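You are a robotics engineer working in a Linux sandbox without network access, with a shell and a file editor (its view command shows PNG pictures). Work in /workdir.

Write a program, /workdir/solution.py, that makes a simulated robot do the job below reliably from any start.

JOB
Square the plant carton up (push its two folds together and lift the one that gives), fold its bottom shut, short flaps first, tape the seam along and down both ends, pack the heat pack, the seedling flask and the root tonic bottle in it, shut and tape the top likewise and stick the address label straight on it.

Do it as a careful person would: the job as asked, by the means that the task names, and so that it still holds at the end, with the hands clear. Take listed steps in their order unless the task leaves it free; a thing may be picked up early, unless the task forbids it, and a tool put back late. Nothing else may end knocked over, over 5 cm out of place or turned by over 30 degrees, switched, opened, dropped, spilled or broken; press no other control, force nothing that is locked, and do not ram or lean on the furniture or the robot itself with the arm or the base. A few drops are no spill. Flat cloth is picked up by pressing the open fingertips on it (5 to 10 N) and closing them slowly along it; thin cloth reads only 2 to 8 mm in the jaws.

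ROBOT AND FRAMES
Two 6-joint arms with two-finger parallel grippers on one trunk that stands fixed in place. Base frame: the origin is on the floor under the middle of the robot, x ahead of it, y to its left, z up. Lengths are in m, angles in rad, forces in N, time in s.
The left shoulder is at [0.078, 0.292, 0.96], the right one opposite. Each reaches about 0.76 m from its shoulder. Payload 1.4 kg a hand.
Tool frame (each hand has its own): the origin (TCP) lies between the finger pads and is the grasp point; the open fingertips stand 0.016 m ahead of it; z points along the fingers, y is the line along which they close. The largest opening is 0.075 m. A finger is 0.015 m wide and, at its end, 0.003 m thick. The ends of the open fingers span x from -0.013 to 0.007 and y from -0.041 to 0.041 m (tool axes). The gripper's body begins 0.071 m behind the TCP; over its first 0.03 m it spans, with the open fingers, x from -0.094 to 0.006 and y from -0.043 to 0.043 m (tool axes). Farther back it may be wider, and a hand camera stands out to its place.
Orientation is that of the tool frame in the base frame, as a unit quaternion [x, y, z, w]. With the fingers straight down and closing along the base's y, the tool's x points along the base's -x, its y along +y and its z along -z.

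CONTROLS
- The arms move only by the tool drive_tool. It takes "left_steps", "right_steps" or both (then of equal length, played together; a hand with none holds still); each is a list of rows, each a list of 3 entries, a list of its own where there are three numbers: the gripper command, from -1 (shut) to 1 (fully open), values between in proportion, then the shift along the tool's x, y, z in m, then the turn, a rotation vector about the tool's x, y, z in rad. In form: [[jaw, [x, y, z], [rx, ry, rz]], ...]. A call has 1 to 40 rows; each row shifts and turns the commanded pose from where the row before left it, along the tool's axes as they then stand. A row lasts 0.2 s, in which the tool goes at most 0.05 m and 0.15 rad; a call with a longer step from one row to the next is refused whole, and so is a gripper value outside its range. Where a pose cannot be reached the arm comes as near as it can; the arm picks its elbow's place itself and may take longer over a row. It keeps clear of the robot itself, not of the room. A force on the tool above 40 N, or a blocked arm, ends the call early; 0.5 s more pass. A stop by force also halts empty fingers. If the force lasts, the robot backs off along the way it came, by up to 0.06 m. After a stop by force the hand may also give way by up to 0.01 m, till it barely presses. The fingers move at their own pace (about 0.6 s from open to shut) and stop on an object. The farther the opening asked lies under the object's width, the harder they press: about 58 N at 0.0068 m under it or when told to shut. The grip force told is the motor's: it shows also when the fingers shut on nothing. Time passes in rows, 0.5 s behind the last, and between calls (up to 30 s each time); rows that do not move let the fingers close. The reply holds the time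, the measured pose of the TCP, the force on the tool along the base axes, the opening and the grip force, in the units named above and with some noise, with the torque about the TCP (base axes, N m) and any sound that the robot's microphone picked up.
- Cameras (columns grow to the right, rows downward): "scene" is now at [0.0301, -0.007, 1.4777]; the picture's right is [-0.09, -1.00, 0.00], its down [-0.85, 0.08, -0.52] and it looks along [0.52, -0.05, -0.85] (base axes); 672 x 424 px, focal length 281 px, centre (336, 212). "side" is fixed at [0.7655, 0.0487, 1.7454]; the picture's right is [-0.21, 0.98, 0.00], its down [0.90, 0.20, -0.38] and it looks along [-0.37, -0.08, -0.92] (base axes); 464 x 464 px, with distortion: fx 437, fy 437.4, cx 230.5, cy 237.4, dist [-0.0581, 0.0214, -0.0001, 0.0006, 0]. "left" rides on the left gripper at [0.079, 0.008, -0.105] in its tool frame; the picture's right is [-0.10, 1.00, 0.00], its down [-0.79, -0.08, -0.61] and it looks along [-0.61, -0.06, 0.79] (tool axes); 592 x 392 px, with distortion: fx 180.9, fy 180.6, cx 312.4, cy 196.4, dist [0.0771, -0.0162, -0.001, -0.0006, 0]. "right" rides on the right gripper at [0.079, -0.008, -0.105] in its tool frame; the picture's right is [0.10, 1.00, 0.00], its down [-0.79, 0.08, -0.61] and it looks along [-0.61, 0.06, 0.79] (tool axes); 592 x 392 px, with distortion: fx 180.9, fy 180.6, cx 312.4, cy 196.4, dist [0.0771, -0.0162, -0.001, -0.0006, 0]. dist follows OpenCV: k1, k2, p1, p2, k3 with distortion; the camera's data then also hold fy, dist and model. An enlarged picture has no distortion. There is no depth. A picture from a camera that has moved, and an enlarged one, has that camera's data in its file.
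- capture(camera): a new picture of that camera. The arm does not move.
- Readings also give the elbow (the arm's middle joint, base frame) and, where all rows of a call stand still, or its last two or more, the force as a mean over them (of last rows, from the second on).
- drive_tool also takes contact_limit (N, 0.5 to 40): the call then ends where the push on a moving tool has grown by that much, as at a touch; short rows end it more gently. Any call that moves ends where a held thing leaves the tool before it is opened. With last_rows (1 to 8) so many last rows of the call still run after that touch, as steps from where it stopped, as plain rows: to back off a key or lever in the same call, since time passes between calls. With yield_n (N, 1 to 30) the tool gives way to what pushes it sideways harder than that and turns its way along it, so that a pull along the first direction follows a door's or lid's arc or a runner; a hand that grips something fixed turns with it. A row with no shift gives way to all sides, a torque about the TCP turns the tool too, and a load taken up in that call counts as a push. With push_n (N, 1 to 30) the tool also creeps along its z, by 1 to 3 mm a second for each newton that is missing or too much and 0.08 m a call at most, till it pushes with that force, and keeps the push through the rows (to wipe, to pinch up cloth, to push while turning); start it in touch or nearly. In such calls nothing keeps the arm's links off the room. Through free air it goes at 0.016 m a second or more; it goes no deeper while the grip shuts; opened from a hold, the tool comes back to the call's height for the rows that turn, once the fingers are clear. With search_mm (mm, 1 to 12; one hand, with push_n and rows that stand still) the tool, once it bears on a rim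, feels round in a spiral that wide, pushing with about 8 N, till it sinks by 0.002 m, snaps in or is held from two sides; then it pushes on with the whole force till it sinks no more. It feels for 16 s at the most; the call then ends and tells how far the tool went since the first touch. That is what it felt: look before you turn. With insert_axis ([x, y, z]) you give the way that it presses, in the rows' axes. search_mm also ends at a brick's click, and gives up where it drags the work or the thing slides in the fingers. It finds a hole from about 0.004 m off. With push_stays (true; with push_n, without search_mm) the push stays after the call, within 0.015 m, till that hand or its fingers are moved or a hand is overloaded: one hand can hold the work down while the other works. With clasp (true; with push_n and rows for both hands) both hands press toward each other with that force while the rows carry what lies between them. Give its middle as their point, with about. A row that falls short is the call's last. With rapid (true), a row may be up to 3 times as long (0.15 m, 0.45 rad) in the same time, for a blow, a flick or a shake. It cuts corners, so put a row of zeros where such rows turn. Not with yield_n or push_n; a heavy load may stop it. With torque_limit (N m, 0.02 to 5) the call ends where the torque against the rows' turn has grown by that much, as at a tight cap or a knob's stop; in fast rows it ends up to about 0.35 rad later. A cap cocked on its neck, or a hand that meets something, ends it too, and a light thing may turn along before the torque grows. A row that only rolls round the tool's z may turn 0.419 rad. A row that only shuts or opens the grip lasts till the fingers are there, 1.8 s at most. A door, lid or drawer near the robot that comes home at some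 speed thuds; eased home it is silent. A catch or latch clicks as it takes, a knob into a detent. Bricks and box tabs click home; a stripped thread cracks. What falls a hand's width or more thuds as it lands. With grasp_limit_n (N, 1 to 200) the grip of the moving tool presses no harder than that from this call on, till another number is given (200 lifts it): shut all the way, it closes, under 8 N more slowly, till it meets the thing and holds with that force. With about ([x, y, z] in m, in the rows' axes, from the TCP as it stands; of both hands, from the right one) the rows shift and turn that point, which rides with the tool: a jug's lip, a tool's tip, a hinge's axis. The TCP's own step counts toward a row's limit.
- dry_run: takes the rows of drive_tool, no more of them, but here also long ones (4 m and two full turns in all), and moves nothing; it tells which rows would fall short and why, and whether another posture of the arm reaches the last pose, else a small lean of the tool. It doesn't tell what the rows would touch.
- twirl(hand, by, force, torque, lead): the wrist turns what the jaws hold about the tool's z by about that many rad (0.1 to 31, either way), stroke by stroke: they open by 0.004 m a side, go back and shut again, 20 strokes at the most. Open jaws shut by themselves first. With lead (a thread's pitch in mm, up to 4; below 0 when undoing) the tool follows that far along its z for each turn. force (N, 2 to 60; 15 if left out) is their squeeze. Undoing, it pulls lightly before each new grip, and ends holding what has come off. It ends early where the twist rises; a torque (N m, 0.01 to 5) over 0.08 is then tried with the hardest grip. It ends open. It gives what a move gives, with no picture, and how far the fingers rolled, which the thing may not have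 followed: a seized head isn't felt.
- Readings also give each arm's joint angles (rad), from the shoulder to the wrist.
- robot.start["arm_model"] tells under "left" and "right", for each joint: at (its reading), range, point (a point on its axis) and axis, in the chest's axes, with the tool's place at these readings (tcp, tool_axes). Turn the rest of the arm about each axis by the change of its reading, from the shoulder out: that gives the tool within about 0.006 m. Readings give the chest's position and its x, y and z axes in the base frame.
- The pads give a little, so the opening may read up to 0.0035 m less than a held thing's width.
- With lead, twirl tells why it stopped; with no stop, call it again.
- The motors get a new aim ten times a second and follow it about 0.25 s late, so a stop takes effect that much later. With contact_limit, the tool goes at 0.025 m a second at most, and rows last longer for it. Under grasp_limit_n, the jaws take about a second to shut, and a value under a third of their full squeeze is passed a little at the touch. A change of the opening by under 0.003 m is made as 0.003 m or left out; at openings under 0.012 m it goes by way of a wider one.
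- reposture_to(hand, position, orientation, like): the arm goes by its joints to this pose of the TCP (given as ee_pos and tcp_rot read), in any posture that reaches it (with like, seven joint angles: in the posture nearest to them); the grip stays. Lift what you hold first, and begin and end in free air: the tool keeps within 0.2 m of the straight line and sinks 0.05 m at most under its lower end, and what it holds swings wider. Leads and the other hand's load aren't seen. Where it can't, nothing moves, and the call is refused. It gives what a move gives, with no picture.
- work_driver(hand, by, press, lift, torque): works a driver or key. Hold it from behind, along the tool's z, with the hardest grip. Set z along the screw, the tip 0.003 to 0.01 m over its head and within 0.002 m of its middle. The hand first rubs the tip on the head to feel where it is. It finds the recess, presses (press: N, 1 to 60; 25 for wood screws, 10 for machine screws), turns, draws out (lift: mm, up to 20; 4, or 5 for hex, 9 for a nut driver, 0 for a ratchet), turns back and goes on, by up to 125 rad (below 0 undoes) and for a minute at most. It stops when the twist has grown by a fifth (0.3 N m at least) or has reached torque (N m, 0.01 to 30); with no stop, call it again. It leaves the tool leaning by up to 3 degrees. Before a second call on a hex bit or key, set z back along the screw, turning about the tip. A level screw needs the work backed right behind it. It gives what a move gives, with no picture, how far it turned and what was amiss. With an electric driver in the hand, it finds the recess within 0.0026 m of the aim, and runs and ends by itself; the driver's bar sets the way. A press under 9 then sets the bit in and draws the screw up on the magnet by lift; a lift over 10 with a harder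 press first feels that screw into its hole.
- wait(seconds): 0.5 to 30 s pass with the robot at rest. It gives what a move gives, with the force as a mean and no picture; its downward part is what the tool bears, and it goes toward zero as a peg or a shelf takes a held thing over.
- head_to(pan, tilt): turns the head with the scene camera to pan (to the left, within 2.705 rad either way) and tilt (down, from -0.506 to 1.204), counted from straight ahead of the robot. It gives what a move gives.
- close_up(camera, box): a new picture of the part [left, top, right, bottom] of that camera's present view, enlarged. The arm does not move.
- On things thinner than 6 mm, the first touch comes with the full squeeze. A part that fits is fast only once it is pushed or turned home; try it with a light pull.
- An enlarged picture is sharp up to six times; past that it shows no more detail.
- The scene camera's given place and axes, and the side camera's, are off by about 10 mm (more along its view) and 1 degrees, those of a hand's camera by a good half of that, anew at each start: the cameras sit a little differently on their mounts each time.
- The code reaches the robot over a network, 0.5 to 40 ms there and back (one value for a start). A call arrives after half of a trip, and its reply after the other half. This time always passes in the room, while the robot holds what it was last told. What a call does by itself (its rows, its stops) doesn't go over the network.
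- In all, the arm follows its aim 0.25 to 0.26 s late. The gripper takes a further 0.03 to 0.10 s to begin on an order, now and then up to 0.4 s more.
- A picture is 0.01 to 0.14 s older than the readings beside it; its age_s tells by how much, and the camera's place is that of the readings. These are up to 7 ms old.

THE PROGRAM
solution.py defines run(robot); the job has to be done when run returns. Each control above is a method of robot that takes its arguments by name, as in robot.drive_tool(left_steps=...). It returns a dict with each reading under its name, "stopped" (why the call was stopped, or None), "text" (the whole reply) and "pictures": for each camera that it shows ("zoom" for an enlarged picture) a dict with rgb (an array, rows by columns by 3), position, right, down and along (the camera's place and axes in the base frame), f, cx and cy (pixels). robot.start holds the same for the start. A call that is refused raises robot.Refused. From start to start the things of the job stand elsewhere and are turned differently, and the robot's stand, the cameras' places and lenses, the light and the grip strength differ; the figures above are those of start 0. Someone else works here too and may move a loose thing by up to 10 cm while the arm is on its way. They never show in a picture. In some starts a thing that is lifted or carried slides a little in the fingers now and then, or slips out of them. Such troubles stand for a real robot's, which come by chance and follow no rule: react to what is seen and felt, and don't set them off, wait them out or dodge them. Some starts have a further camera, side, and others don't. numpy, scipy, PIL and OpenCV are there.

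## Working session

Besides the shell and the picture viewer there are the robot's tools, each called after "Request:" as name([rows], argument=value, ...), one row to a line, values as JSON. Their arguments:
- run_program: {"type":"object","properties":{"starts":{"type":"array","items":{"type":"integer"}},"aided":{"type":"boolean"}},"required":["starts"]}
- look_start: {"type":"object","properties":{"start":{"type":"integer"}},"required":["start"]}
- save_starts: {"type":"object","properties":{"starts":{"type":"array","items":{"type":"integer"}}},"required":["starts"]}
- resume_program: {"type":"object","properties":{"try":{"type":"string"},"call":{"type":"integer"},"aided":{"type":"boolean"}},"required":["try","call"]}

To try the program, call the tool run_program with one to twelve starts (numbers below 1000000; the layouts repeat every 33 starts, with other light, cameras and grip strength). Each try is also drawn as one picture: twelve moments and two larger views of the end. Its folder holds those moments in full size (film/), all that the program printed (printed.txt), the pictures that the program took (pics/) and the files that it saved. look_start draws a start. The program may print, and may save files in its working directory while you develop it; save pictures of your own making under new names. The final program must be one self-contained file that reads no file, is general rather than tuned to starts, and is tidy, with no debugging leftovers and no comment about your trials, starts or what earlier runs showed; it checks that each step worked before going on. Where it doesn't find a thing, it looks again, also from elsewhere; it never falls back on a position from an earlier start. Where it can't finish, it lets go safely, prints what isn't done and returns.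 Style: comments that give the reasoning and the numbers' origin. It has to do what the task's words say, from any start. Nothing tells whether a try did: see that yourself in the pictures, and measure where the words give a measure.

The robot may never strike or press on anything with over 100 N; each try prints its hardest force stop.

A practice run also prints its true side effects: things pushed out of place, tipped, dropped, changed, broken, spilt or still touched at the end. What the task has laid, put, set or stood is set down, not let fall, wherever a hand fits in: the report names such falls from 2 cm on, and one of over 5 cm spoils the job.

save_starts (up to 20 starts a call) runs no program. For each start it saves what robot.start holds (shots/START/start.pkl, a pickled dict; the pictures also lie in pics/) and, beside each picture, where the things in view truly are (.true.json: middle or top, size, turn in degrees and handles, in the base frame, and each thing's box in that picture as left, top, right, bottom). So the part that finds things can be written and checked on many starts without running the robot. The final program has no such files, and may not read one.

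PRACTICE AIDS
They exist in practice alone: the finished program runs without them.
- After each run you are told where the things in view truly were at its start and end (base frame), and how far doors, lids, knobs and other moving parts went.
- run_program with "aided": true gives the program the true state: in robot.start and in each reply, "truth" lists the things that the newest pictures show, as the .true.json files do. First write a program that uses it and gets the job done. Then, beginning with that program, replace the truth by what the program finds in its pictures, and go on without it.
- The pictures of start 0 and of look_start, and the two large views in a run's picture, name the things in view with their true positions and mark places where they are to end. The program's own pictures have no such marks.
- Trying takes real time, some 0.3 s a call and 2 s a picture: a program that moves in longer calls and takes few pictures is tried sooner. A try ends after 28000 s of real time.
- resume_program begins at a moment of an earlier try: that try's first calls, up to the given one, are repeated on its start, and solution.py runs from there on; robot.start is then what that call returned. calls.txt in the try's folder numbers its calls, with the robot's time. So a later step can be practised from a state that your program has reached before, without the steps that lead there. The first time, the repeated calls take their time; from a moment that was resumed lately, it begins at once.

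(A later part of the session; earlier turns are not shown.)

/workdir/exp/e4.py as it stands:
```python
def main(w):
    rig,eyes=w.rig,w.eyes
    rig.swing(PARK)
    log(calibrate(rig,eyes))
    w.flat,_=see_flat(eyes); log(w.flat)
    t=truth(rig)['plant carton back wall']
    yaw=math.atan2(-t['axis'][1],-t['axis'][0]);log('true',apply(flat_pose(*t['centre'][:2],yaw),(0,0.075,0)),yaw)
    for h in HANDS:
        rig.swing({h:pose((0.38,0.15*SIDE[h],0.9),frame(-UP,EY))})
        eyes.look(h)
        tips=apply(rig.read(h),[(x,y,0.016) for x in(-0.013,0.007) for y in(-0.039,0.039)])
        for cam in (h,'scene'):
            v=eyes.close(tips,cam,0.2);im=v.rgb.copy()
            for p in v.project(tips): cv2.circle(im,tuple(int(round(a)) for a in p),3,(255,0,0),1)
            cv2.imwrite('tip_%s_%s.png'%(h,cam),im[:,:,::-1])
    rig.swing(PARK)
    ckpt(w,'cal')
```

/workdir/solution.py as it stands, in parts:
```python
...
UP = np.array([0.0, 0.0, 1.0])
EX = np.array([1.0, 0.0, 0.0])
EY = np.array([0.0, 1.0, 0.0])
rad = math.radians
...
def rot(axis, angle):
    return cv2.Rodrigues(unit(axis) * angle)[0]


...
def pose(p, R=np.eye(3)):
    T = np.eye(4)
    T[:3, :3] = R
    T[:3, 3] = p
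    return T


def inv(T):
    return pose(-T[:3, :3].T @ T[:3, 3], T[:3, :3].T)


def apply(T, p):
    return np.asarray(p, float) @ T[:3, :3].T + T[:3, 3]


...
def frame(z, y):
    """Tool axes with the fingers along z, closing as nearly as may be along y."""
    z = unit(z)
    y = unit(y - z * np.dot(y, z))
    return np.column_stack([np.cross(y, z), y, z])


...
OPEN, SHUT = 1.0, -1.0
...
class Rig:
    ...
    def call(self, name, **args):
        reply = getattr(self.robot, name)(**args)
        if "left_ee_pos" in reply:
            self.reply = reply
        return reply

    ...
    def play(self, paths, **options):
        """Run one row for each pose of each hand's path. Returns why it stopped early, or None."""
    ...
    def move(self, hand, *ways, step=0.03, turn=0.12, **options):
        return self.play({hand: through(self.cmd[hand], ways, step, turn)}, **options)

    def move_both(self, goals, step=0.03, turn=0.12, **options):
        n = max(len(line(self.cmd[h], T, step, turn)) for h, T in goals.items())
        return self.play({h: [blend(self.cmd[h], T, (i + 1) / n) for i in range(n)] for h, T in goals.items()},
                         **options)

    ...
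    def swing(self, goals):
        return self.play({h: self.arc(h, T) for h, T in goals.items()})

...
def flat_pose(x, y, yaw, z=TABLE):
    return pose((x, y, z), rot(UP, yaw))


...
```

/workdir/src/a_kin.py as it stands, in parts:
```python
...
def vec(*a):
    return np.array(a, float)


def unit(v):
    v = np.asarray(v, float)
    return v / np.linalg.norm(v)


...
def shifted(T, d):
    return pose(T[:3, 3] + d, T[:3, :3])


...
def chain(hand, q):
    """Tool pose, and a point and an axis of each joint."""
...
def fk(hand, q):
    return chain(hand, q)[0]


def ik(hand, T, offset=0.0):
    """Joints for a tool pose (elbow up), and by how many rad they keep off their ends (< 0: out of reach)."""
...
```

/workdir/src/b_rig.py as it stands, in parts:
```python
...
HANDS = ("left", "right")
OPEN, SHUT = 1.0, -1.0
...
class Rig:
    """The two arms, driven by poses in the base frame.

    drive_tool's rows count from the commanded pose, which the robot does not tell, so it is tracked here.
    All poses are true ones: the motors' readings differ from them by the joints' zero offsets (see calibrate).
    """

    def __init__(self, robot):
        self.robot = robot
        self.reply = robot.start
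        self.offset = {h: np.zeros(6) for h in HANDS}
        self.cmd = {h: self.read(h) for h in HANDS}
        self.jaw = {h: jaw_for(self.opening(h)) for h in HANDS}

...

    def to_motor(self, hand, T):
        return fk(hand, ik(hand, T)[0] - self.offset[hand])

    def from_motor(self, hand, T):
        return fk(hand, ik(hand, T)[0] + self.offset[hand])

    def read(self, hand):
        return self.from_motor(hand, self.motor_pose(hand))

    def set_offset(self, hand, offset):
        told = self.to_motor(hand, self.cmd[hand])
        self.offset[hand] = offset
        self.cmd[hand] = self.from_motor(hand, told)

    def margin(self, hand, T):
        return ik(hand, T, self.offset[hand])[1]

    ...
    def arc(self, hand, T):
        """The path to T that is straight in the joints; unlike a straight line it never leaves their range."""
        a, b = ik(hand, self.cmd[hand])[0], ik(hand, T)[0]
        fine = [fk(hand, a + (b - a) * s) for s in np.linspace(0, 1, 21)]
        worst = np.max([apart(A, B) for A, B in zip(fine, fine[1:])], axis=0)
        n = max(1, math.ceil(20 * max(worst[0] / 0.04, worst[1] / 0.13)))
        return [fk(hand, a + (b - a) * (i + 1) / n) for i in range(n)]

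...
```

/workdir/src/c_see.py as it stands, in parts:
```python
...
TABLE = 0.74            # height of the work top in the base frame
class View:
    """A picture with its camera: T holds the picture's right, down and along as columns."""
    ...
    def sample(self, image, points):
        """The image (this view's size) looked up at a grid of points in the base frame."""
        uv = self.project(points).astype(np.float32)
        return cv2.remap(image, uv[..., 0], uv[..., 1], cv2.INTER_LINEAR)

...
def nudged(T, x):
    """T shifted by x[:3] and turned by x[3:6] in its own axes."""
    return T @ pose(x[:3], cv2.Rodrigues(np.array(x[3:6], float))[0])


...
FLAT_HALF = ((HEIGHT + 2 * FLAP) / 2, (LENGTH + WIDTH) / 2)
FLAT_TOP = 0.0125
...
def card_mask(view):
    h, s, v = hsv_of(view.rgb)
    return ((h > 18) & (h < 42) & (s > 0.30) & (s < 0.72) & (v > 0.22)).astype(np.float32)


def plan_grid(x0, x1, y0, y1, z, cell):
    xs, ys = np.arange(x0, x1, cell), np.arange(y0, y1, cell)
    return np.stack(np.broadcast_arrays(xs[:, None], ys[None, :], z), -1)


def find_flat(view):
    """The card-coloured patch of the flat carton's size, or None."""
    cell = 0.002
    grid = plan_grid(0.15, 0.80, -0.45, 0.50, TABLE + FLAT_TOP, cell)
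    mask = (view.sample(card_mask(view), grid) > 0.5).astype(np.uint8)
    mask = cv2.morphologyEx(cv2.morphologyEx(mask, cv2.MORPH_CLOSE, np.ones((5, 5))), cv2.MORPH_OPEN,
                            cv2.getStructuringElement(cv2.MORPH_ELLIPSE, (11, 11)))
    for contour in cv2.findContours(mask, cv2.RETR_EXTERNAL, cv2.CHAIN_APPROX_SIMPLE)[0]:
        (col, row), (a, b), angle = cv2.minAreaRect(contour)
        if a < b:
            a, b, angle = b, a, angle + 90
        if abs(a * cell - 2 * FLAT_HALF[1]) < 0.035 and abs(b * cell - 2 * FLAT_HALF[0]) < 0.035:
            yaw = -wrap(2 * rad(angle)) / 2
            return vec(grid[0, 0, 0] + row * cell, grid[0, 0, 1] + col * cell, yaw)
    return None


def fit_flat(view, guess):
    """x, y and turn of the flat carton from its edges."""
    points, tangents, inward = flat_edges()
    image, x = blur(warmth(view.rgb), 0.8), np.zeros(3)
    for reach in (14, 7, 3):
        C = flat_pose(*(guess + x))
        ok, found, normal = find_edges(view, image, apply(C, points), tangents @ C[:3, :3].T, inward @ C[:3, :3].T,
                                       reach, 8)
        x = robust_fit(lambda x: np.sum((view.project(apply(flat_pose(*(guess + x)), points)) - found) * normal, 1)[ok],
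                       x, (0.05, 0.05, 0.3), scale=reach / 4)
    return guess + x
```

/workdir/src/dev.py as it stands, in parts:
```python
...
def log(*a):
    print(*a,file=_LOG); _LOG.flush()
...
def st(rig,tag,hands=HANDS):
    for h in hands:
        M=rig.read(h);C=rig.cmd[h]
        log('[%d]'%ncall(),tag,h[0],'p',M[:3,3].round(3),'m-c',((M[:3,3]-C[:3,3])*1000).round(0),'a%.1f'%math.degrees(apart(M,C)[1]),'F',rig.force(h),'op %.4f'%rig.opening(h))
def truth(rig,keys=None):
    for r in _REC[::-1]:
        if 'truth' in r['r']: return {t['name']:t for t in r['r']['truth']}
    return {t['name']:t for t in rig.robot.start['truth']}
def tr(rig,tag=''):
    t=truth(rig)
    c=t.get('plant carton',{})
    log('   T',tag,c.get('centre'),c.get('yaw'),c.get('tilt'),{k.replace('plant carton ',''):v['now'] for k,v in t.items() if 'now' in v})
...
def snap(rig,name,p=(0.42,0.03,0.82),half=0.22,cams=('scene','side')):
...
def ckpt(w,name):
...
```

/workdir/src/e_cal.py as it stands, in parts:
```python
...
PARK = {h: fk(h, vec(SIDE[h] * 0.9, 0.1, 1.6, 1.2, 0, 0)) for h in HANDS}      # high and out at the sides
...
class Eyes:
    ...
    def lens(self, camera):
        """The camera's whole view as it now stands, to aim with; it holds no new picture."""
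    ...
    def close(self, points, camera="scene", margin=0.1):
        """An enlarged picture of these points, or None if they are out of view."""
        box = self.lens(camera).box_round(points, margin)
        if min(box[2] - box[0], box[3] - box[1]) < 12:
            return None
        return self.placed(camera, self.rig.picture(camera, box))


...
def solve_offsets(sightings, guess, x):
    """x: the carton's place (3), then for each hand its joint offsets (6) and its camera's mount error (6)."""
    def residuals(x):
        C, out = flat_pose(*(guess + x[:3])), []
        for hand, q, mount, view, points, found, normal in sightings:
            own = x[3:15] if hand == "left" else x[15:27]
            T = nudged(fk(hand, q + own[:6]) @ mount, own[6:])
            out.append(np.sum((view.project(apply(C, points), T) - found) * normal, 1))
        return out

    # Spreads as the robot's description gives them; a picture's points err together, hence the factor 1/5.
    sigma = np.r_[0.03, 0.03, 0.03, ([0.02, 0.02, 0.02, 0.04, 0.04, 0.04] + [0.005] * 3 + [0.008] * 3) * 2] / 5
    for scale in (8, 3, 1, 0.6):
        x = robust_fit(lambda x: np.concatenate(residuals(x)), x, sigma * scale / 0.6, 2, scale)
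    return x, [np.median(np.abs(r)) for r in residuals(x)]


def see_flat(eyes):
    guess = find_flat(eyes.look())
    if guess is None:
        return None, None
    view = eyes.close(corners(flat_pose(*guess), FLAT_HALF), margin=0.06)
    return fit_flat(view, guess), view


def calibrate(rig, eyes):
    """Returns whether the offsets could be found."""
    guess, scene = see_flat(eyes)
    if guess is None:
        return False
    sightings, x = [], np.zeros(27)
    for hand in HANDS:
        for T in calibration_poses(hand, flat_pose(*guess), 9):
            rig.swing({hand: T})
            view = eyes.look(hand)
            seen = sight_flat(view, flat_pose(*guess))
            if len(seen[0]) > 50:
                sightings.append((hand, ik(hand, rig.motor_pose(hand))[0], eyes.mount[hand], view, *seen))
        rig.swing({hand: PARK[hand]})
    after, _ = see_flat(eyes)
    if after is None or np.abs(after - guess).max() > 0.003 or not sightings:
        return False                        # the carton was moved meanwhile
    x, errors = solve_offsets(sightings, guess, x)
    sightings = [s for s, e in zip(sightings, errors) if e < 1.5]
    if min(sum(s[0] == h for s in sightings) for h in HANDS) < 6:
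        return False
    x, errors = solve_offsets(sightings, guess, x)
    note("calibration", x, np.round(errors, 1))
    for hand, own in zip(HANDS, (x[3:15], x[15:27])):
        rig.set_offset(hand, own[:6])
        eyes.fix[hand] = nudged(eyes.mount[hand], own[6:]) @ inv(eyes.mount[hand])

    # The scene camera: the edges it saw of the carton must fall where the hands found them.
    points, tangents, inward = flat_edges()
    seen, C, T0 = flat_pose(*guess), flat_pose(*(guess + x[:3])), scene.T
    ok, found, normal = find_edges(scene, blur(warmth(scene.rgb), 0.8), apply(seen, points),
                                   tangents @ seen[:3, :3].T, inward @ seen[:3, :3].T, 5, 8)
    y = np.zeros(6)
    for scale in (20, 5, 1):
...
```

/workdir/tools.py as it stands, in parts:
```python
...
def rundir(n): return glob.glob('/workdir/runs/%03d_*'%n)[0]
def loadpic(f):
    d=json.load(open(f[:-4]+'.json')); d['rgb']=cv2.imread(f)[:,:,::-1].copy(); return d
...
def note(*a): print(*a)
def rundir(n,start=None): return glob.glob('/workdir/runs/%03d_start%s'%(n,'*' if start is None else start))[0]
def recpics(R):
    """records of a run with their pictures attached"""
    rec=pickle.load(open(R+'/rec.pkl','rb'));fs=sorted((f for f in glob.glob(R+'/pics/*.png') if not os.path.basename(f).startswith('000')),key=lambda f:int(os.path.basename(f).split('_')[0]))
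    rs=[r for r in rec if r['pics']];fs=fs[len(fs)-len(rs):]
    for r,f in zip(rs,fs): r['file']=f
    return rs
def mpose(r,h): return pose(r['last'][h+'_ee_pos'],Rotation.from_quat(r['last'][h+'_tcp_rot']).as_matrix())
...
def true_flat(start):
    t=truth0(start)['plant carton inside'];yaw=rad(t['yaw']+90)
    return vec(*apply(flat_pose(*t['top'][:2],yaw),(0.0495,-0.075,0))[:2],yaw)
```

View /tmp/a.png

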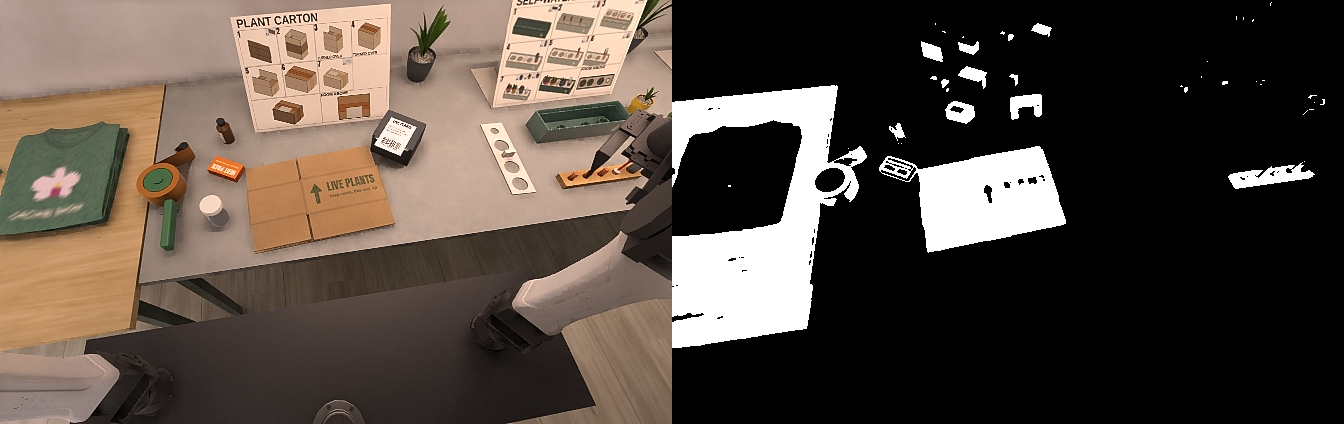

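```bash
cd /workdir; python3 - <<'E'
s=open('src/b_rig.py').read()
s=s.replace("self.offset = {h: np.zeros(6) for h in HANDS}","self.offset = {h: np.zeros(6) for h in HANDS}\n        self.shift = {h: np.zeros(3) for h in HANDS}")
s=s.replace("return fk(hand, ik(hand, T)[0] - self.offset[hand])","return fk(hand, self.solve(hand, T)[0])")
s=s.replace("return fk(hand, ik(hand, T)[0] + self.offset[hand])","return self.tool_at(hand, ik(hand, T)[0])")
s=s.replace('''    def to_motor(''','''    def solve(self, hand, T):
        """The motors' angles for a true pose, and their margin to the joints' ends."""
        q, margin = ik(hand, shifted(T, -self.shift[hand]), self.offset[hand])
        return q - self.offset[hand], margin

    def tool_at(self, hand, q):
        return shifted(fk(hand, q + self.offset[hand]), self.shift[hand])

    def to_motor(''')
s=s.replace("def set_offset(self, hand, offset):","def set_offset(self, hand, offset, shift):").replace("self.offset[hand] = offset\n","self.offset[hand], self.shift[hand] = offset, shift\n")
s=s.replace("return ik(hand, T, self.offset[hand])[1]","return self.solve(hand, T)[1]")
s=s.replace("a, b = ik(hand, self.cmd[hand])[0], ik(hand, T)[0]","a, b = self.solve(hand, self.cmd[hand])[0], self.solve(hand, T)[0]")
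s=s.replace("[fk(hand, a + (b - a)","[self.tool_at(hand, a + (b - a)")
s=s.replace("by the joints' zero offsets (see calibrate)","by the joints' zero offsets and a shift of each arm")
open('src/b_rig.py','w').write(s)
s=open('src/e_cal.py').read()
s=s.replace('''for each hand its joint offsets (6) and its camera's mount error (6)."""''','''for each hand its joint offsets (6), camera mount error (6) and shift (3)."""''')
s=s.replace('own = x[3:15] if hand == "left" else x[15:27]','own = x[3:18] if hand == "left" else x[18:]').replace("nudged(fk(hand, q + own[:6]) @ mount, own[6:])","nudged(shifted(fk(hand, q + own[:6]), own[12:]) @ mount, own[6:12])")
s=s.replace("np.r_[0.03, 0.03, 0.03, ([0.02, 0.02, 0.02, 0.04, 0.04, 0.04] + [0.005] * 3 + [0.008] * 3) * 2] / 5","np.r_[0.012, 0.012, 0.012, ([0.012] * 3 + [0.04] * 3 + [0.005] * 3 + [0.008] * 3 + [0.01] * 3) * 2] / 5")
s=s.replace("np.zeros(27)","np.zeros(33)").replace("(x[3:15], x[15:27])","(x[3:18], x[18:])").replace("rig.set_offset(hand, own[:6])","rig.set_offset(hand, own[:6], own[12:])").replace("nudged(eyes.mount[hand], own[6:])","nudged(eyes.mount[hand], own[6:12])")
s=s.replace('note("calibration", x, np.round(errors, 1))','note("calibration", np.round(errors, 1))')
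open('src/e_cal.py','w').write(s)
s=open('src/c_see.py').read()
a=s.index("def find_flat");b=s.index("def fit_flat")
s=s[:a]+'''def find_rectangle(mask, grid, half, yaws, rim):
    """Where in a plan view a rectangle is fullest and the rim round it emptiest: (x, y, turn), fill less rim."""
    cell = grid[1, 0, 0] - grid[0, 0, 0]
    k = np.arange(-math.ceil((math.hypot(*half) + rim) / cell), math.ceil((math.hypot(*half) + rim) / cell) + 1) * cell
    best = (None, -1.0)
    for yaw in yaws:
        c, s = math.cos(yaw), math.sin(yaw)
        out = np.maximum(np.abs(c * k[:, None] + s * k) - half[0], np.abs(c * k - s * k[:, None]) - half[1])
        inside = np.clip(0.5 - out / cell, 0, 1)
        ring = np.clip(0.5 - (out - rim) / cell, 0, 1) - inside
        score = cv2.filter2D(mask, -1, inside / inside.sum() - ring / ring.sum(), borderType=cv2.BORDER_CONSTANT)
        row, col = np.unravel_index(np.argmax(score), score.shape)
        if score[row, col] > best[1]:
            best = (vec(*grid[row, col, :2], yaw), score[row, col])
    return best


def find_flat(view):
    """The card-coloured patch of the flat carton's size, or None."""
    grid = plan_grid(0.15, 0.80, -0.45, 0.50, TABLE + FLAT_TOP, 0.003)
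    place, score = find_rectangle(view.sample(card_mask(view), grid), grid, FLAT_HALF, np.radians(np.arange(-60, 61, 2)),
                                  0.03)
    return place if score > 0.7 else None


'''+s[b:]
open('src/c_see.py','w').write(s)
s=open('exp/e4.py').read()
a=s.index("    t=truth(rig)");b=s.index("    for h in HANDS")
s=s[:a]+"    log({h:(np.degrees(rig.offset[h]).round(1),rig.shift[h]) for h in HANDS})\n"+s[b:]
open('exp/e4.py','w').write(s)
E
./mk exp/e4.py; python3 - <<'E'
exec(open('/workdir/tools.py').read())
v=View(loadpic(recpics(rundir(8,17))[0]['file']));print(find_flat(v),true_flat(17))
E
```

```text
[ 0.48   -0.027   0.0698] [ 0.4726 -0.0254  0.0698]
```

Request:
run_program(starts=[17], aided=true)

```text
start 17: the program ran to its end; ended at 72 s after 54 calls; force stops 0; side effects: none; picture: runs/009_start17/film.png
truly, at the start (base frame, m): plant carton middle [0.467, 0.049, 0.742], turned -86.0 degrees; heat pack middle [0.593, 0.217, 0.751], turned 60.0 degrees; plant carton inside top [0.418, 0.046, 0.818], turned -86.0 degrees; seedling flask middle [0.442, 0.234, 0.779], turned 173.0 degrees; root tonic bottle middle [0.711, 0.214, 0.781], turned 143.0 degrees; address label middle [0.585, -0.263, 0.815], turned -128.0 degrees; plant carton back bottom flap middle [0.383, -0.106, 0.751], turned to 0.0 degrees (shut 90.0, open 0.0); plant carton front bottom flap middle [0.374, 0.044, 0.742], turned to 0.0 degrees (shut 90.0, open 0.0); plant carton left bottom flap middle [0.375, 0.079, 0.748], turned to 0.0 degrees (shut 90.0, open 0.0); plant carton back wall middle [0.477, -0.1, 0.751], turned to 178.0 degrees (shut 90.0, open 0.0); plant carton left wall middle [0.465, 0.085, 0.748], turned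 to 2.0 degrees (shut 90.0, open 0.0); plant carton back top flap middle [0.57, -0.094, 0.751], turned to 0.0 degrees (shut 90.0, open 0.0); plant carton front top flap middle [0.561, 0.055, 0.742], turned to 0.0 degrees (shut 90.0, open 0.0); plant carton left top flap middle [0.555, 0.09, 0.748], turned to 0.0 degrees (shut 90.0, open 0.0); green tape gun middle [0.517, 0.37, 0.769], turned 1.0 degrees
truly, at the end (base frame, m): plant carton middle [0.467, 0.049, 0.742], turned -86.0 degrees; heat pack middle [0.593, 0.217, 0.751], turned 60.0 degrees; plant carton inside top [0.418, 0.046, 0.818], turned -86.0 degrees; seedling flask middle [0.442, 0.234, 0.779], turned 173.0 degrees; root tonic bottle middle [0.711, 0.214, 0.781], turned 143.0 degrees; address label middle [0.585, -0.263, 0.815], turned -128.0 degrees; pot deck middle [0.518, -0.595, 0.754], turned -2.0 degrees; parts block middle [0.408, -0.82, 0.748], turned -90.0 degrees; green tape gun middle [0.517, 0.37, 0.769], turned 1.0 degrees; level float middle [0.408, -0.863, 0.789], turned -90.0 degrees
truly, parts that move: plant carton back bottom flap turns from 90 (shut) to 0 (open) degrees: 0 at the start, 0 to 0 on the way, 0 at the end; plant carton front bottom flap turns from 90 (shut) to 0 (open) degrees: 0 at the start, 0 to 0 on the way, 0 at the end; plant carton left bottom flap turns from 90 (shut) to 0 (open) degrees: 0 at the start, 0 to 0 on the way, 0 at the end; plant carton back wall turns from 90 (shut) to 0 (open) degrees: 178 at the start, 178 to 178 on the way, 178 at the end; plant carton left wall turns from 90 (shut) to 0 (open) degrees: 2 at the start, 2 to 2 on the way, 2 at the end; plant carton back top flap turns from 90 (shut) to 0 (open) degrees: 0 at the start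, 0 to 0 on the way, 0 at the end; plant carton front top flap turns from 90 (shut) to 0 (open) degrees: 0 at the start, 0 to 0 on the way, 0 at the end; plant carton left top flap turns from 90 (shut) to 0 (open) degrees: 0 at the start, 0 to 0 on the way, 0 at the end
```

```bash
cd /workdir; for d in $(./last 1); do echo $d; cat $d/log.txt; done; ./mont 4 400 $(for d in $(./last 1); do ls $d/tip*; done)
```

```text
/workdir/runs/009_start17
[43] calibration [0.4 0.2 0.4 0.2 0.2 0.1 0.6 0.6 0.2 0.2 0.1 0.4 0.5 0.8 0.4 0.3 0.2 0.3]
[43] scene [-0.0026  0.0003  0.015  -0.004  -0.0007  0.0039] [ 0.4781 -0.0228  0.067 ]
True
[ 0.4782 -0.0231  0.0661]
{'left': (array([ 0.2,  0.3,  0.3, -2.6,  0.9,  2.1]), array([-0.0025, -0.0011,  0.0034])), 'right': (array([-0.1,  0.4,  0.2, -0.9, -0.2,  3.2]), array([ 0.0037, -0.0006,  0.0035]))}
CKPT cal 54
```

View /tmp/a.png

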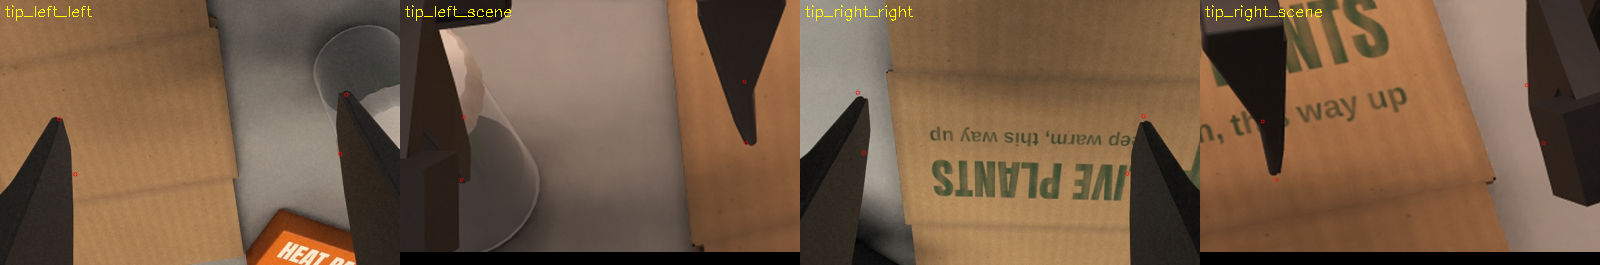

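```bash
cd /workdir
cat > exp/e5.py <<'E'
def main(w):
    rig,eyes=w.rig,w.eyes
    C=flat_pose(*w.flat)
    h='right'
    # drag
    T=C@pose((-0.02,-0.03,0.0125+0.016),rot(EY,-0.25)@rot(EX,0.15)@frame(-UP,EY)); log(rig.margin(h,T))
    T=C@pose((-0.02,-0.03,0.0125+0.016),rot(EY,-0.3)@frame(-UP,EY)); log(rig.margin(h,T))
    rig.swing({h:shifted(T,(0,0,0.08))}); rig.move(h,shifted(T,(0,0,0.01))); st(rig,'above',[h])
    for d in (0,0.01,0.02):
        rig.move(h,shifted(T,(0,0,-d)),step=0.01); st(rig,'press %g'%d,[h])
    G=flat_pose(0.43,-0.09,0)
    rig.move(h,G@inv(C)@rig.cmd[h],step=0.01); st(rig,'dragged',[h])
    rig.move(h,shifted(rig.cmd[h],(0,0,0.1))); rig.swing({h:PARK[h]})
    w.flat,_=see_flat(eyes); log(w.flat); C=flat_pose(*w.flat)
    ckpt(w,'drag')
    rig.jaw={'left':SHUT,'right':SHUT}
    def tipT(p,R): return pose(p-R@vec(0,0,0.016),R)
    RL=C[:3,:3]@rot(EX,-0.45)@frame(-UP,EY); RR=C[:3,:3]@rot(EX,0.2)@frame(-UP,EY)
    L=tipT(apply(C,(0,0.198,0.001)),RL); R=tipT(apply(C,(0,-0.198,0.001)),RR)
    log(rig.margin('left',L),rig.margin('right',R))
    rig.swing({'left':shifted(L,(0,0,0.1)),'right':shifted(R,(0,0,0.1))})
    rig.move_both({'left':shifted(L,(0,0,-0.004)),'right':shifted(R,(0,0,-0.004))},step=0.02); st(rig,'down')
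    snap(rig,'down')
    L=tipT(apply(C,(0,0.184,0.001)),RL)
    def arcp(th,pre): return apply(C,(0,-0.035-(0.153)*math.cos(th)+pre,0.001+max(0,0.150*math.sin(th)-0.012*min(1,th/0.5))))
    rig.move_both({'left':L,'right':tipT(arcp(0,0.008),RR)},step=0.005); st(rig,'touch'); snap(rig,'touch'); tr(rig)
    for a,b in ((0,10),(10,30),(30,60),(60,90)):
        rig.play({'right':[tipT(arcp(rad(t),0.008),RR) for t in np.arange(a+2,b+1,2)]}); st(rig,'arc%d'%b); snap(rig,'arc%d'%b); tr(rig)
    ckpt(w,'sq')
    rig.move('right',shifted(rig.cmd['right'],(0,-0.08,0)),step=0.01); snap(rig,'rel'); tr(rig)
    rig.call('wait',seconds=10); snap(rig,'rel2'); tr(rig)
E
./mk exp/e5.py 9 cal
```

```text
resume try runs/009_start17 call 54
```

Request:
resume_program(try="runs/009_start17", call=54, aided=true)

```text
start 17: the program ran to its end; ended at 119 s after 36 calls; force stops 0; side effects: mo flask is still touched; picture: runs/010_start17/film.png
truly, at the start (base frame, m): plant carton middle [0.467, 0.049, 0.742], turned -86.0 degrees; heat pack middle [0.593, 0.217, 0.751], turned 60.0 degrees; plant carton inside top [0.418, 0.046, 0.818], turned -86.0 degrees; seedling flask middle [0.442, 0.234, 0.779], turned 173.0 degrees; root tonic bottle middle [0.711, 0.214, 0.781], turned 143.0 degrees; address label middle [0.585, -0.263, 0.815], turned -128.0 degrees; plant carton back bottom flap middle [0.383, -0.106, 0.751], turned to 0.0 degrees (shut 90.0, open 0.0); plant carton front bottom flap middle [0.374, 0.044, 0.742], turned to 0.0 degrees (shut 90.0, open 0.0); plant carton left bottom flap middle [0.375, 0.079, 0.748], turned to 0.0 degrees (shut 90.0, open 0.0); plant carton back wall middle [0.477, -0.1, 0.751], turned to 178.0 degrees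 (shut 90.0, open 0.0); plant carton left wall middle [0.465, 0.085, 0.748], turned to 2.0 degrees (shut 90.0, open 0.0); plant carton back top flap middle [0.57, -0.094, 0.751], turned to 0.0 degrees (shut 90.0, open 0.0); plant carton front top flap middle [0.561, 0.055, 0.742], turned to 0.0 degrees (shut 90.0, open 0.0); plant carton left top flap middle [0.555, 0.09, 0.748], turned to 0.0 degrees (shut 90.0, open 0.0); green tape gun middle [0.517, 0.37, 0.769], turned 1.0 degrees
truly, at the end (base frame, m): plant carton middle [0.436, 0.029, 0.742], turned -79.0 degrees; heat pack middle [0.593, 0.217, 0.751], turned 60.0 degrees; plant carton inside top [0.387, 0.02, 0.819], turned -79.0 degrees; seedling flask middle [0.45, 0.224, 0.785], turned 174.0 degrees; root tonic bottle middle [0.711, 0.214, 0.781], turned 143.0 degrees; address label middle [0.585, -0.263, 0.815], turned -128.0 degrees; plant carton left wall middle [0.429, 0.064, 0.748], turned to 2.0 degrees (shut 90.0, open 0.0); plant carton left top flap middle [0.517, 0.081, 0.748], turned to 0.0 degrees (shut 90.0, open 0.0); plant carton left bottom flap middle [0.341, 0.047, 0.748], turned to 0.0 degrees (shut 90.0, open 0.0); plant carton front top flap middle [0.528, 0.047, 0.742], turned to -0.0 degrees (shut 90.0, open 0.0); plant carton back wall middle [0.464, -0.118, 0.751], turned to 178.0 degrees (shut 90.0, open 0.0); plant carton front bottom flap middle [0.343, 0.011, 0.742], turned to -0.0 degrees (shut 90.0, open 0.0); plant carton back bottom flap middle [0.372, -0.136, 0.751], turned to 0.0 degrees (shut 90.0, open 0.0); plant carton back top flap middle [0.556, -0.1, 0.751], turned to 0.2 degrees (shut 90.0, open 0.0); label feeder middle [0.605, -0.279, 0.777], turned -128.0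 degrees; green tape gun middle [0.517, 0.37, 0.769], turned 1.0 degrees
truly, parts that move: plant carton back bottom flap turns from 90 (shut) to 0 (open) degrees: 0 at the start, 0 to 0 on the way, 0 at the end; plant carton front bottom flap turns from 90 (shut) to 0 (open) degrees: 0 at the start, 0 to 0 on the way, -0 at the end; plant carton left bottom flap turns from 90 (shut) to 0 (open) degrees: 0 at the start, 0 to 0 on the way, 0 at the end; plant carton back wall turns from 90 (shut) to 0 (open) degrees: 178 at the start, 178 to 178 on the way, 178 at the end; plant carton left wall turns from 90 (shut) to 0 (open) degrees: 2 at the start, 2 to 2 on the way, 2 at the end; plant carton back top flap turns from 90 (shut) to 0 (open) degrees: 0 at the start, 0 to 0.2 on the way, 0.2 at the end; plant carton front top flap turns from 90 (shut) to 0 (open) degrees: 0 at the start, 0 to 0 on the way, -0 at the end; plant carton left top flap turns from 90 (shut) to 0 (open) degrees: 0 at the start, 0 to 0 on the way, 0 at the end
```

```bash
cd /workdir; d=$(./last); echo $d; cat $d/log.txt; head -3 $d/calls.txt; tail -2 $d/calls.txt; ./mont 2 750 $d/s_*
```

```text
/workdir/runs/010_start17
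0.9338376565504664
0.88361420897004
[56] above r p [ 0.459 -0.053  0.786] m-c [-1.  2.  7.] a0.7 F [-2.7 -2.5  2.8] op 0.0751
[57] press 0 r p [ 0.46  -0.052  0.775] m-c [-1.  2.  7.] a0.7 F [3.5 3.5 0.1] op 0.0751
[58] press 0.01 r p [ 0.46  -0.052  0.769] m-c [-0.  3. 10.] a0.6 F [-2.7 -1.5  5. ] op 0.0751
[59] press 0.02 r p [ 0.46  -0.052  0.768] m-c [-0.  2. 20.] a0.6 F [-3.7 -2.6  8. ] op 0.0751
[60] dragged r p [ 0.443 -0.091  0.77 ] m-c [33. 29. 22.] a8.8 F [4.1 5.5 4.2] op 0.0748
[ 0.4562 -0.0424  0.1947]
CKPT drag 64
1.0995785030922898 0.47062456197703884
[66] down l p [0.433 0.155 0.775] m-c [17. -4. 24.] a3.9 F [-3.5  0.7 10.9] op 0.0000
[66] down r p [ 0.496 -0.239  0.797] m-c [ 1.  0. 44.] a0.5 F [-4.  -1.5 14.7] op 0.0000
[70] touch l p [0.436 0.141 0.776] m-c [17. -4. 20.] a4.3 F [-3.4  1.3  7.4] op 0.0000
[70] touch r p [ 0.491 -0.223  0.786] m-c [-0. -1. 29.] a0.2 F [-5.6 -1.5 10.1] op 0.0000
   T  [0.436, 0.029, 0.742] -79.0 0 {'left wall': 2.0, 'left top flap': 0.0, 'back wall': 178.0, 'left bottom flap': 0.0, 'front top flap': -0.0, 'back top flap': 0.2, 'back bottom flap': 0.0, 'front bottom flap': -0.0}
[73] arc10 l p [0.436 0.141 0.776] m-c [17. -4. 20.] a4.4 F [-2.3  1.9  7.9] op 0.0000
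[73] arc10 r p [ 0.491 -0.221  0.787] m-c [-0. -2.  9.] a0.2 F [ 1.7 -0.1  0.5] op 0.0000
   T  [0.436, 0.029, 0.742] -79.0 0 {'left wall': 2.0, 'left top flap': 0.0, 'back wall': 178.0, 'left bottom flap': 0.0, 'front top flap': -0.0, 'back top flap': 0.2, 'back bottom flap': 0.0, 'front bottom flap': -0.0}
[76] arc30 l p [0.436 0.141 0.776] m-c [17. -4. 20.] a4.4 F [-3.6  1.6  7.7] op 0.0000
[76] arc30 r p [ 0.485 -0.203  0.809] m-c [ -2.  -1. -11.] a0.9 F [-1.2 -1.3 -3.6] op 0.0000
   T  [0.436, 0.029, 0.742] -79.0 0 {'left wall': 2.0, 'back wall': 178.0, 'left top flap': 0.0, 'left bottom flap': 0.0, 'front top flap': -0.0, 'back bottom flap': 0.0, 'back top flap': 0.2, 'front bottom flap': -0.0}
[79] arc60 l p [0.436 0.141 0.776] m-c [17. -4. 20.] a4.5 F [-3.5  1.6  7.7] op 0.0000
[79] arc60 r p [ 0.476 -0.148  0.864] m-c [ -1.  -1. -10.] a0.9 F [-3.9 -1.8 -2.9] op 0.0000
   T  [0.436, 0.029, 0.742] -79.0 0 {'left wall': 2.0, 'left top flap': 0.0, 'back wall': 178.0, 'left bottom flap': 0.0, 'front top flap': -0.0, 'back top flap': 0.2, 'back bottom flap': 0.0, 'front bottom flap': -0.0}
[82] arc90 l p [0.436 0.141 0.775] m-c [17. -4. 20.] a4.5 F [-3.3  0.1  8.3] op 0.0000
[82] arc90 r p [ 0.464 -0.072  0.899] m-c [2. 0. 4.] a1.3 F [-9.1 -4.1 -2.6] op 0.0000
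   T  [0.436, 0.029, 0.742] -79.0 0 {'left wall': 2.0, 'left top flap': 0.0, 'left bottom flap': 0.0, 'front top flap': -0.0, 'back wall': 178.0, 'front bottom flap': -0.0, 'back top flap': 0.2, 'back bottom flap': 0.0}
CKPT sq 84
   T  [0.436, 0.029, 0.742] -79.0 0 {'left wall': 2.0, 'left top flap': 0.0, 'left bottom flap': 0.0, 'front top flap': -0.0, 'back wall': 178.0, 'front bottom flap': -0.0, 'back bottom flap': 0.0, 'back top flap': 0.2}
   T  [0.436, 0.029, 0.742] -79.0 0 {'left wall': 2.0, 'left top flap': 0.0, 'left bottom flap': 0.0, 'front top flap': -0.0, 'back wall': 178.0, 'front bottom flap': -0.0, 'back bottom flap': 0.0, 'back top flap': 0.2}
1 3.6 s drive_tool
2 3.6 s capture
3 4.2 s close_up
89 118.8 s close_up
90 118.8 s close_up
```

View /tmp/a.png

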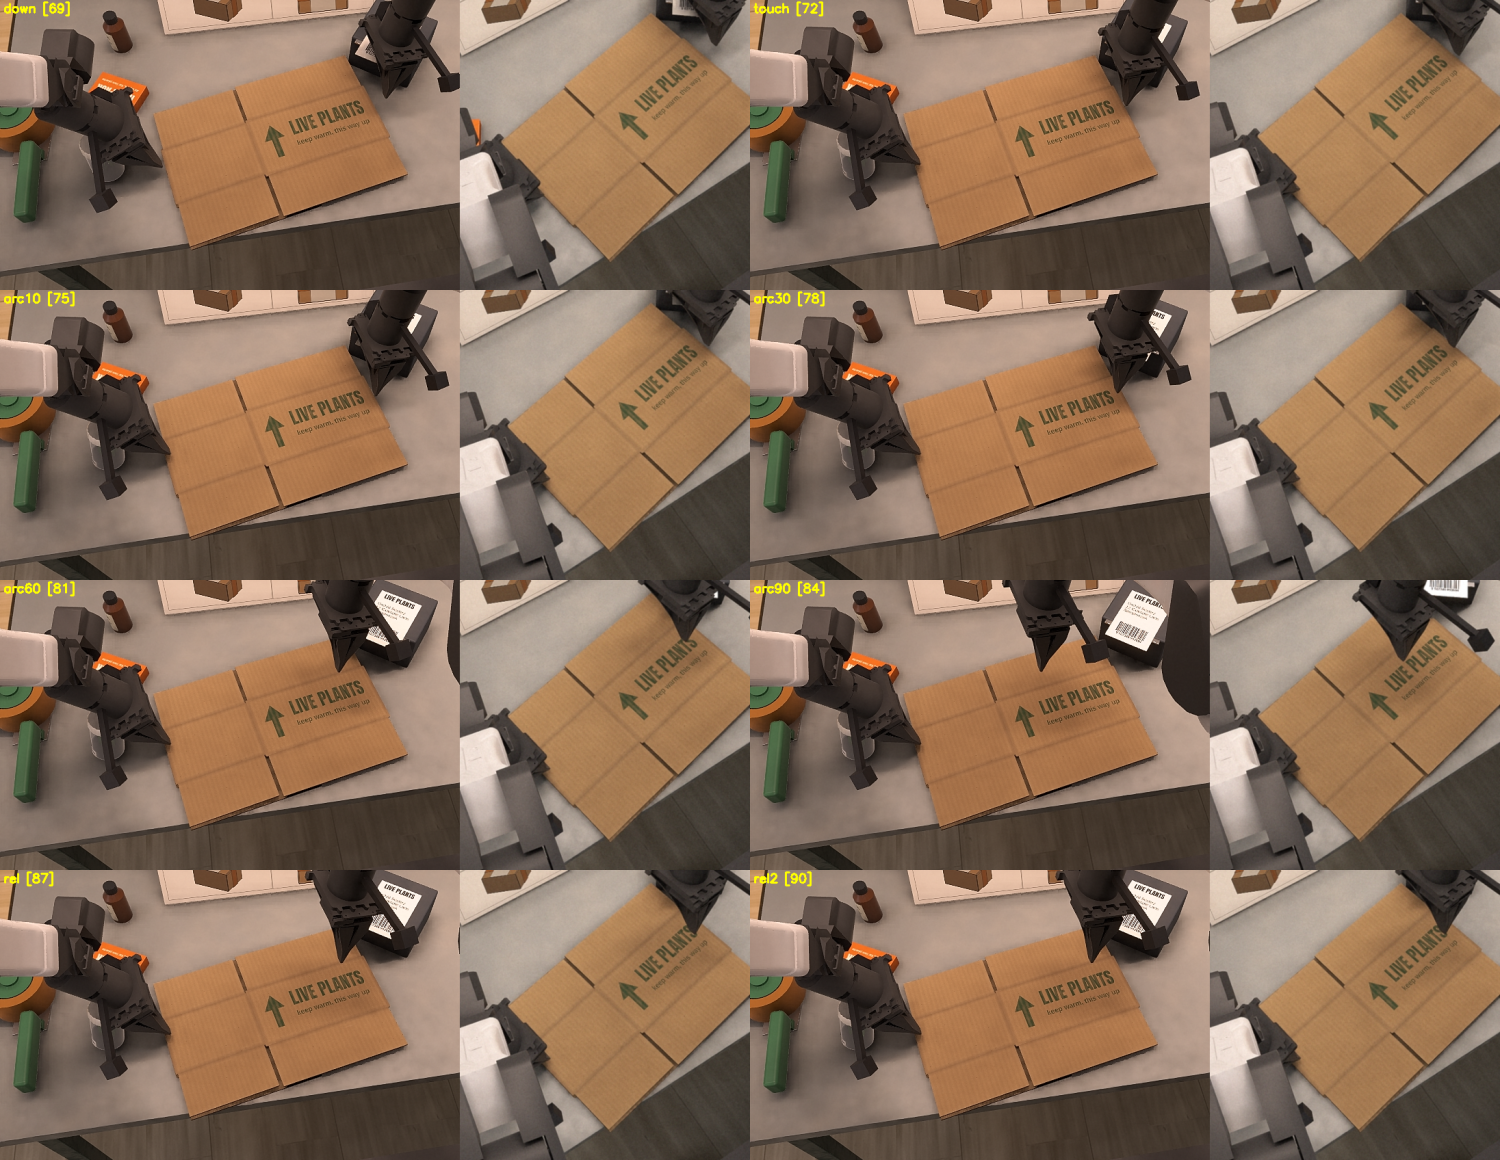

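```bash
cd /workdir; cat > exp/e6.py <<'E'
def main(w):
    rig,eyes=w.rig,w.eyes
    h='left';cam=eyes.lens('scene').T[:3,3]
    p=vec(0.40,0.0,0.98);s=unit(p-cam);z=unit(-EY+s*(s@EY));u=np.cross(z,s)
    k=0
    for jaw in (SHUT,OPEN):
      rig.jaw[h]=jaw
      for R in (frame(z,s),frame(z,u),frame(z,-u),frame(z,-s)):
        T=pose(p-R@vec(-0.04,0,-0.08),R)
        if rig.margin(h,T)<0: continue
        rig.swing({h:T});M=rig.read(h)
        v=eyes.close(apply(M,[(x,y,zz) for x in(-0.1,0.1) for y in (-.1,.1) for zz in(-0.24,0.03)]),margin=0)
        a=np.arange(-0.12,0.12,0.0005);b=np.arange(-0.26,0.04,0.0005)
        side=abs(R[:,1]@s)>0.7
        P=np.stack(np.broadcast_arrays(*((a[:,None],0.0,b[None]) if side else (-0.03,a[:,None],b[None]))),-1)
        im=(255*(v.sample(v.rgb,apply(M,P))/255.)**0.6).astype(np.uint8)
        for i in range(0,len(a),40): im[i,::4]=(0,255,255);cv2.putText(im,'%d'%round(a[i]*1000),(0,i),0,0.35,(255,255,0))
        for i in range(0,len(b),40): im[::4,i]=(0,255,255);cv2.putText(im,'%d'%round(b[i]*1000),(i,10),0,0.35,(255,255,0))
        cv2.imwrite('g%d_%s.png'%(k,'xz' if side else 'yz'),im[:,:,::-1]);k+=1
E
./mk exp/e6.py 9 cal; cat > /tmp/kp.py <<'E'
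exec(open('/workdir/tools.py').read())
rec=pickle.load(open(rundir(10)+'/rec.pkl','rb'))
ck=pickle.load(open(rundir(9)+'/ck_cal.pkl','rb'))[1]['rig'][2]
rig=Rig.__new__(Rig);rig.offset=ck['offset'];rig.shift=ck['shift']
for h in HANDS:
  X=[];Y=[]
  for r in rec:
    if r['name']!='drive_tool' or h+'_steps' not in r['args']: continue
    q=ik(h,mpose(r,h))[0];qc=rig.solve(h,r['cmd'][h])[0];T,P,A=chain(h,q)
    tau=np.array([A[j]@(np.cross(T[:3,3]-P[j],r['last'][h+'_contact_force'])+r['last'][h+'_wrist_torque']) for j in range(6)])
    X.append(q-qc);Y.append(tau)
    if np.abs(q-qc).max()>0.04: print(h[0],r['n'],np.degrees(q-qc).round(1),tau.round(2),(tau/(q-qc)).round(0))
E
python3 /tmp/kp.py
```

```text
resume try runs/009_start17 call 54
l 66 [ 0.  -2.9 -1.4  0.7 -0.8  0.4] [-0.24 -3.54 -0.94  0.57 -0.3   0.02] [-277.   71.   38.   49.   20.    2.]
l 70 [ 0.2 -2.4 -1.  -0.5 -1.   0.6] [-0.19 -2.19 -0.19  0.66 -0.3   0.13] [-54.  52.  11. -76.  17.  13.]
r 59 [ 0.2 -2.5 -0.3  2.4  0.3  0.1] [-0.09 -2.56 -0.18  1.04 -0.05 -0.13] [-35.  58.  31.  25.  -9. -62.]
r 60 [ 0.9 -1.2 -2.5 -5.   1.   0.3] [ 1.21 -2.84 -3.49 -1.66  0.39  0.22] [ 77. 141.  81.  19.  22.  36.]
r 66 [-0.  -4.4 -2.   6.   0.2  0.2] [-0.43 -5.95 -2.1   1.17 -0.01  0.03] [551.  77.  59.  11.  -2.   8.]
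r 70 [-0.1 -3.1 -1.   4.1  0.2 -0.1] [-0.23 -3.64 -0.58  1.38 -0.01  0.02] [109.  68.  32.  19.  -5.  -9.]
```

Request:
resume_program(try="runs/009_start17", call=54)

```text
start 17: the program ran to its end; ended at 87 s after 8 calls; force stops 0; side effects: none; picture: runs/011_start17/film.png
truly, at the start (base frame, m): plant carton middle [0.467, 0.049, 0.742], turned -86.0 degrees; heat pack middle [0.593, 0.217, 0.751], turned 60.0 degrees; plant carton inside top [0.418, 0.046, 0.818], turned -86.0 degrees; seedling flask middle [0.442, 0.234, 0.779], turned 173.0 degrees; root tonic bottle middle [0.711, 0.214, 0.781], turned 143.0 degrees; address label middle [0.585, -0.263, 0.815], turned -128.0 degrees; plant carton back bottom flap middle [0.383, -0.106, 0.751], turned to 0.0 degrees (shut 90.0, open 0.0); plant carton front bottom flap middle [0.374, 0.044, 0.742], turned to 0.0 degrees (shut 90.0, open 0.0); plant carton left bottom flap middle [0.375, 0.079, 0.748], turned to 0.0 degrees (shut 90.0, open 0.0); plant carton back wall middle [0.477, -0.1, 0.751], turned to 178.0 degrees (shut 90.0, open 0.0); plant carton left wall middle [0.465, 0.085, 0.748], turned to 2.0 degrees (shut 90.0, open 0.0); plant carton back top flap middle [0.57, -0.094, 0.751], turned to 0.0 degrees (shut 90.0, open 0.0); plant carton front top flap middle [0.561, 0.055, 0.742], turned to 0.0 degrees (shut 90.0, open 0.0); plant carton left top flap middle [0.555, 0.09, 0.748], turned to 0.0 degrees (shut 90.0, open 0.0); green tape gun middle [0.517, 0.37, 0.769], turned 1.0 degrees
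truly, at the end (base frame, m): plant carton middle [0.467, 0.049, 0.742], turned -86.0 degrees; heat pack middle [0.593, 0.217, 0.751], turned 60.0 degrees; plant carton inside top [0.418, 0.046, 0.818], turned -86.0 degrees; seedling flask middle [0.442, 0.234, 0.779], turned 173.0 degrees; root tonic bottle middle [0.711, 0.214, 0.781], turned 143.0 degrees; address label middle [0.585, -0.263, 0.815], turned -128.0 degrees; plant carton back bottom flap middle [0.383, -0.106, 0.751], turned to 0.0 degrees (shut 90.0, open 0.0); plant carton back wall middle [0.477, -0.1, 0.751], turned to 178.0 degrees (shut 90.0, open 0.0); plant carton front bottom flap middle [0.374, 0.044, 0.742], turned to 0.0 degrees (shut 90.0, open 0.0); plant carton back top flap middle [0.57, -0.094, 0.751], turned to 0.0 degrees (shut 90.0, open 0.0); plant carton left bottom flap middle [0.375, 0.079, 0.748], turned to 0.0 degrees (shut 90.0, open 0.0); plant carton left wall middle [0.465, 0.085, 0.748], turned to 2.0 degrees (shut 90.0, open 0.0); plant carton front top flap middle [0.561, 0.055, 0.742], turned to 0.0 degrees (shut 90.0, open 0.0); plant carton left top flap middle [0.555, 0.09, 0.748], turned to 0.0 degrees (shut 90.0, open 0.0); label feeder middle [0.605, -0.279, 0.777], turned -128.0 degrees; pot deck middle [0.518, -0.595, 0.754], turned -2.0 degrees
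truly, parts that move: plant carton back bottom flap turns from 90 (shut) to 0 (open) degrees: 0 at the start, 0 to 0 on the way, 0 at the end; plant carton front bottom flap turns from 90 (shut) to 0 (open) degrees: 0 at the start, 0 to 0 on the way, 0 at the end; plant carton left bottom flap turns from 90 (shut) to 0 (open) degrees: 0 at the start, 0 to 0 on the way, 0 at the end; plant carton back wall turns from 90 (shut) to 0 (open) degrees: 178 at the start, 178 to 178 on the way, 178 at the end; plant carton left wall turns from 90 (shut) to 0 (open) degrees: 2 at the start, 2 to 2 on the way, 2 at the end; plant carton back top flap turns from 90 (shut) to 0 (open) degrees: 0 at the start, 0 to 0 on the way, 0 at the end; plant carton front top flap turns from 90 (shut) to 0 (open) degrees: 0 at the start, 0 to 0 on the way, 0 at the end; plant carton left top flap turns from 90 (shut) to 0 (open) degrees: 0 at the start, 0 to 0 on the way, 0 at the end
```

```bash
cd /workdir; d=$(./last); cat $d/log.txt; ls $d/g*; ./mont 2 600 $(ls $d/g[0-9]* | head -4)
```

```text
/workdir/runs/011_start17/g0_xz.png
/workdir/runs/011_start17/g1_yz.png
/workdir/runs/011_start17/g2_xz.png
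/workdir/runs/011_start17/g3_yz.png
```

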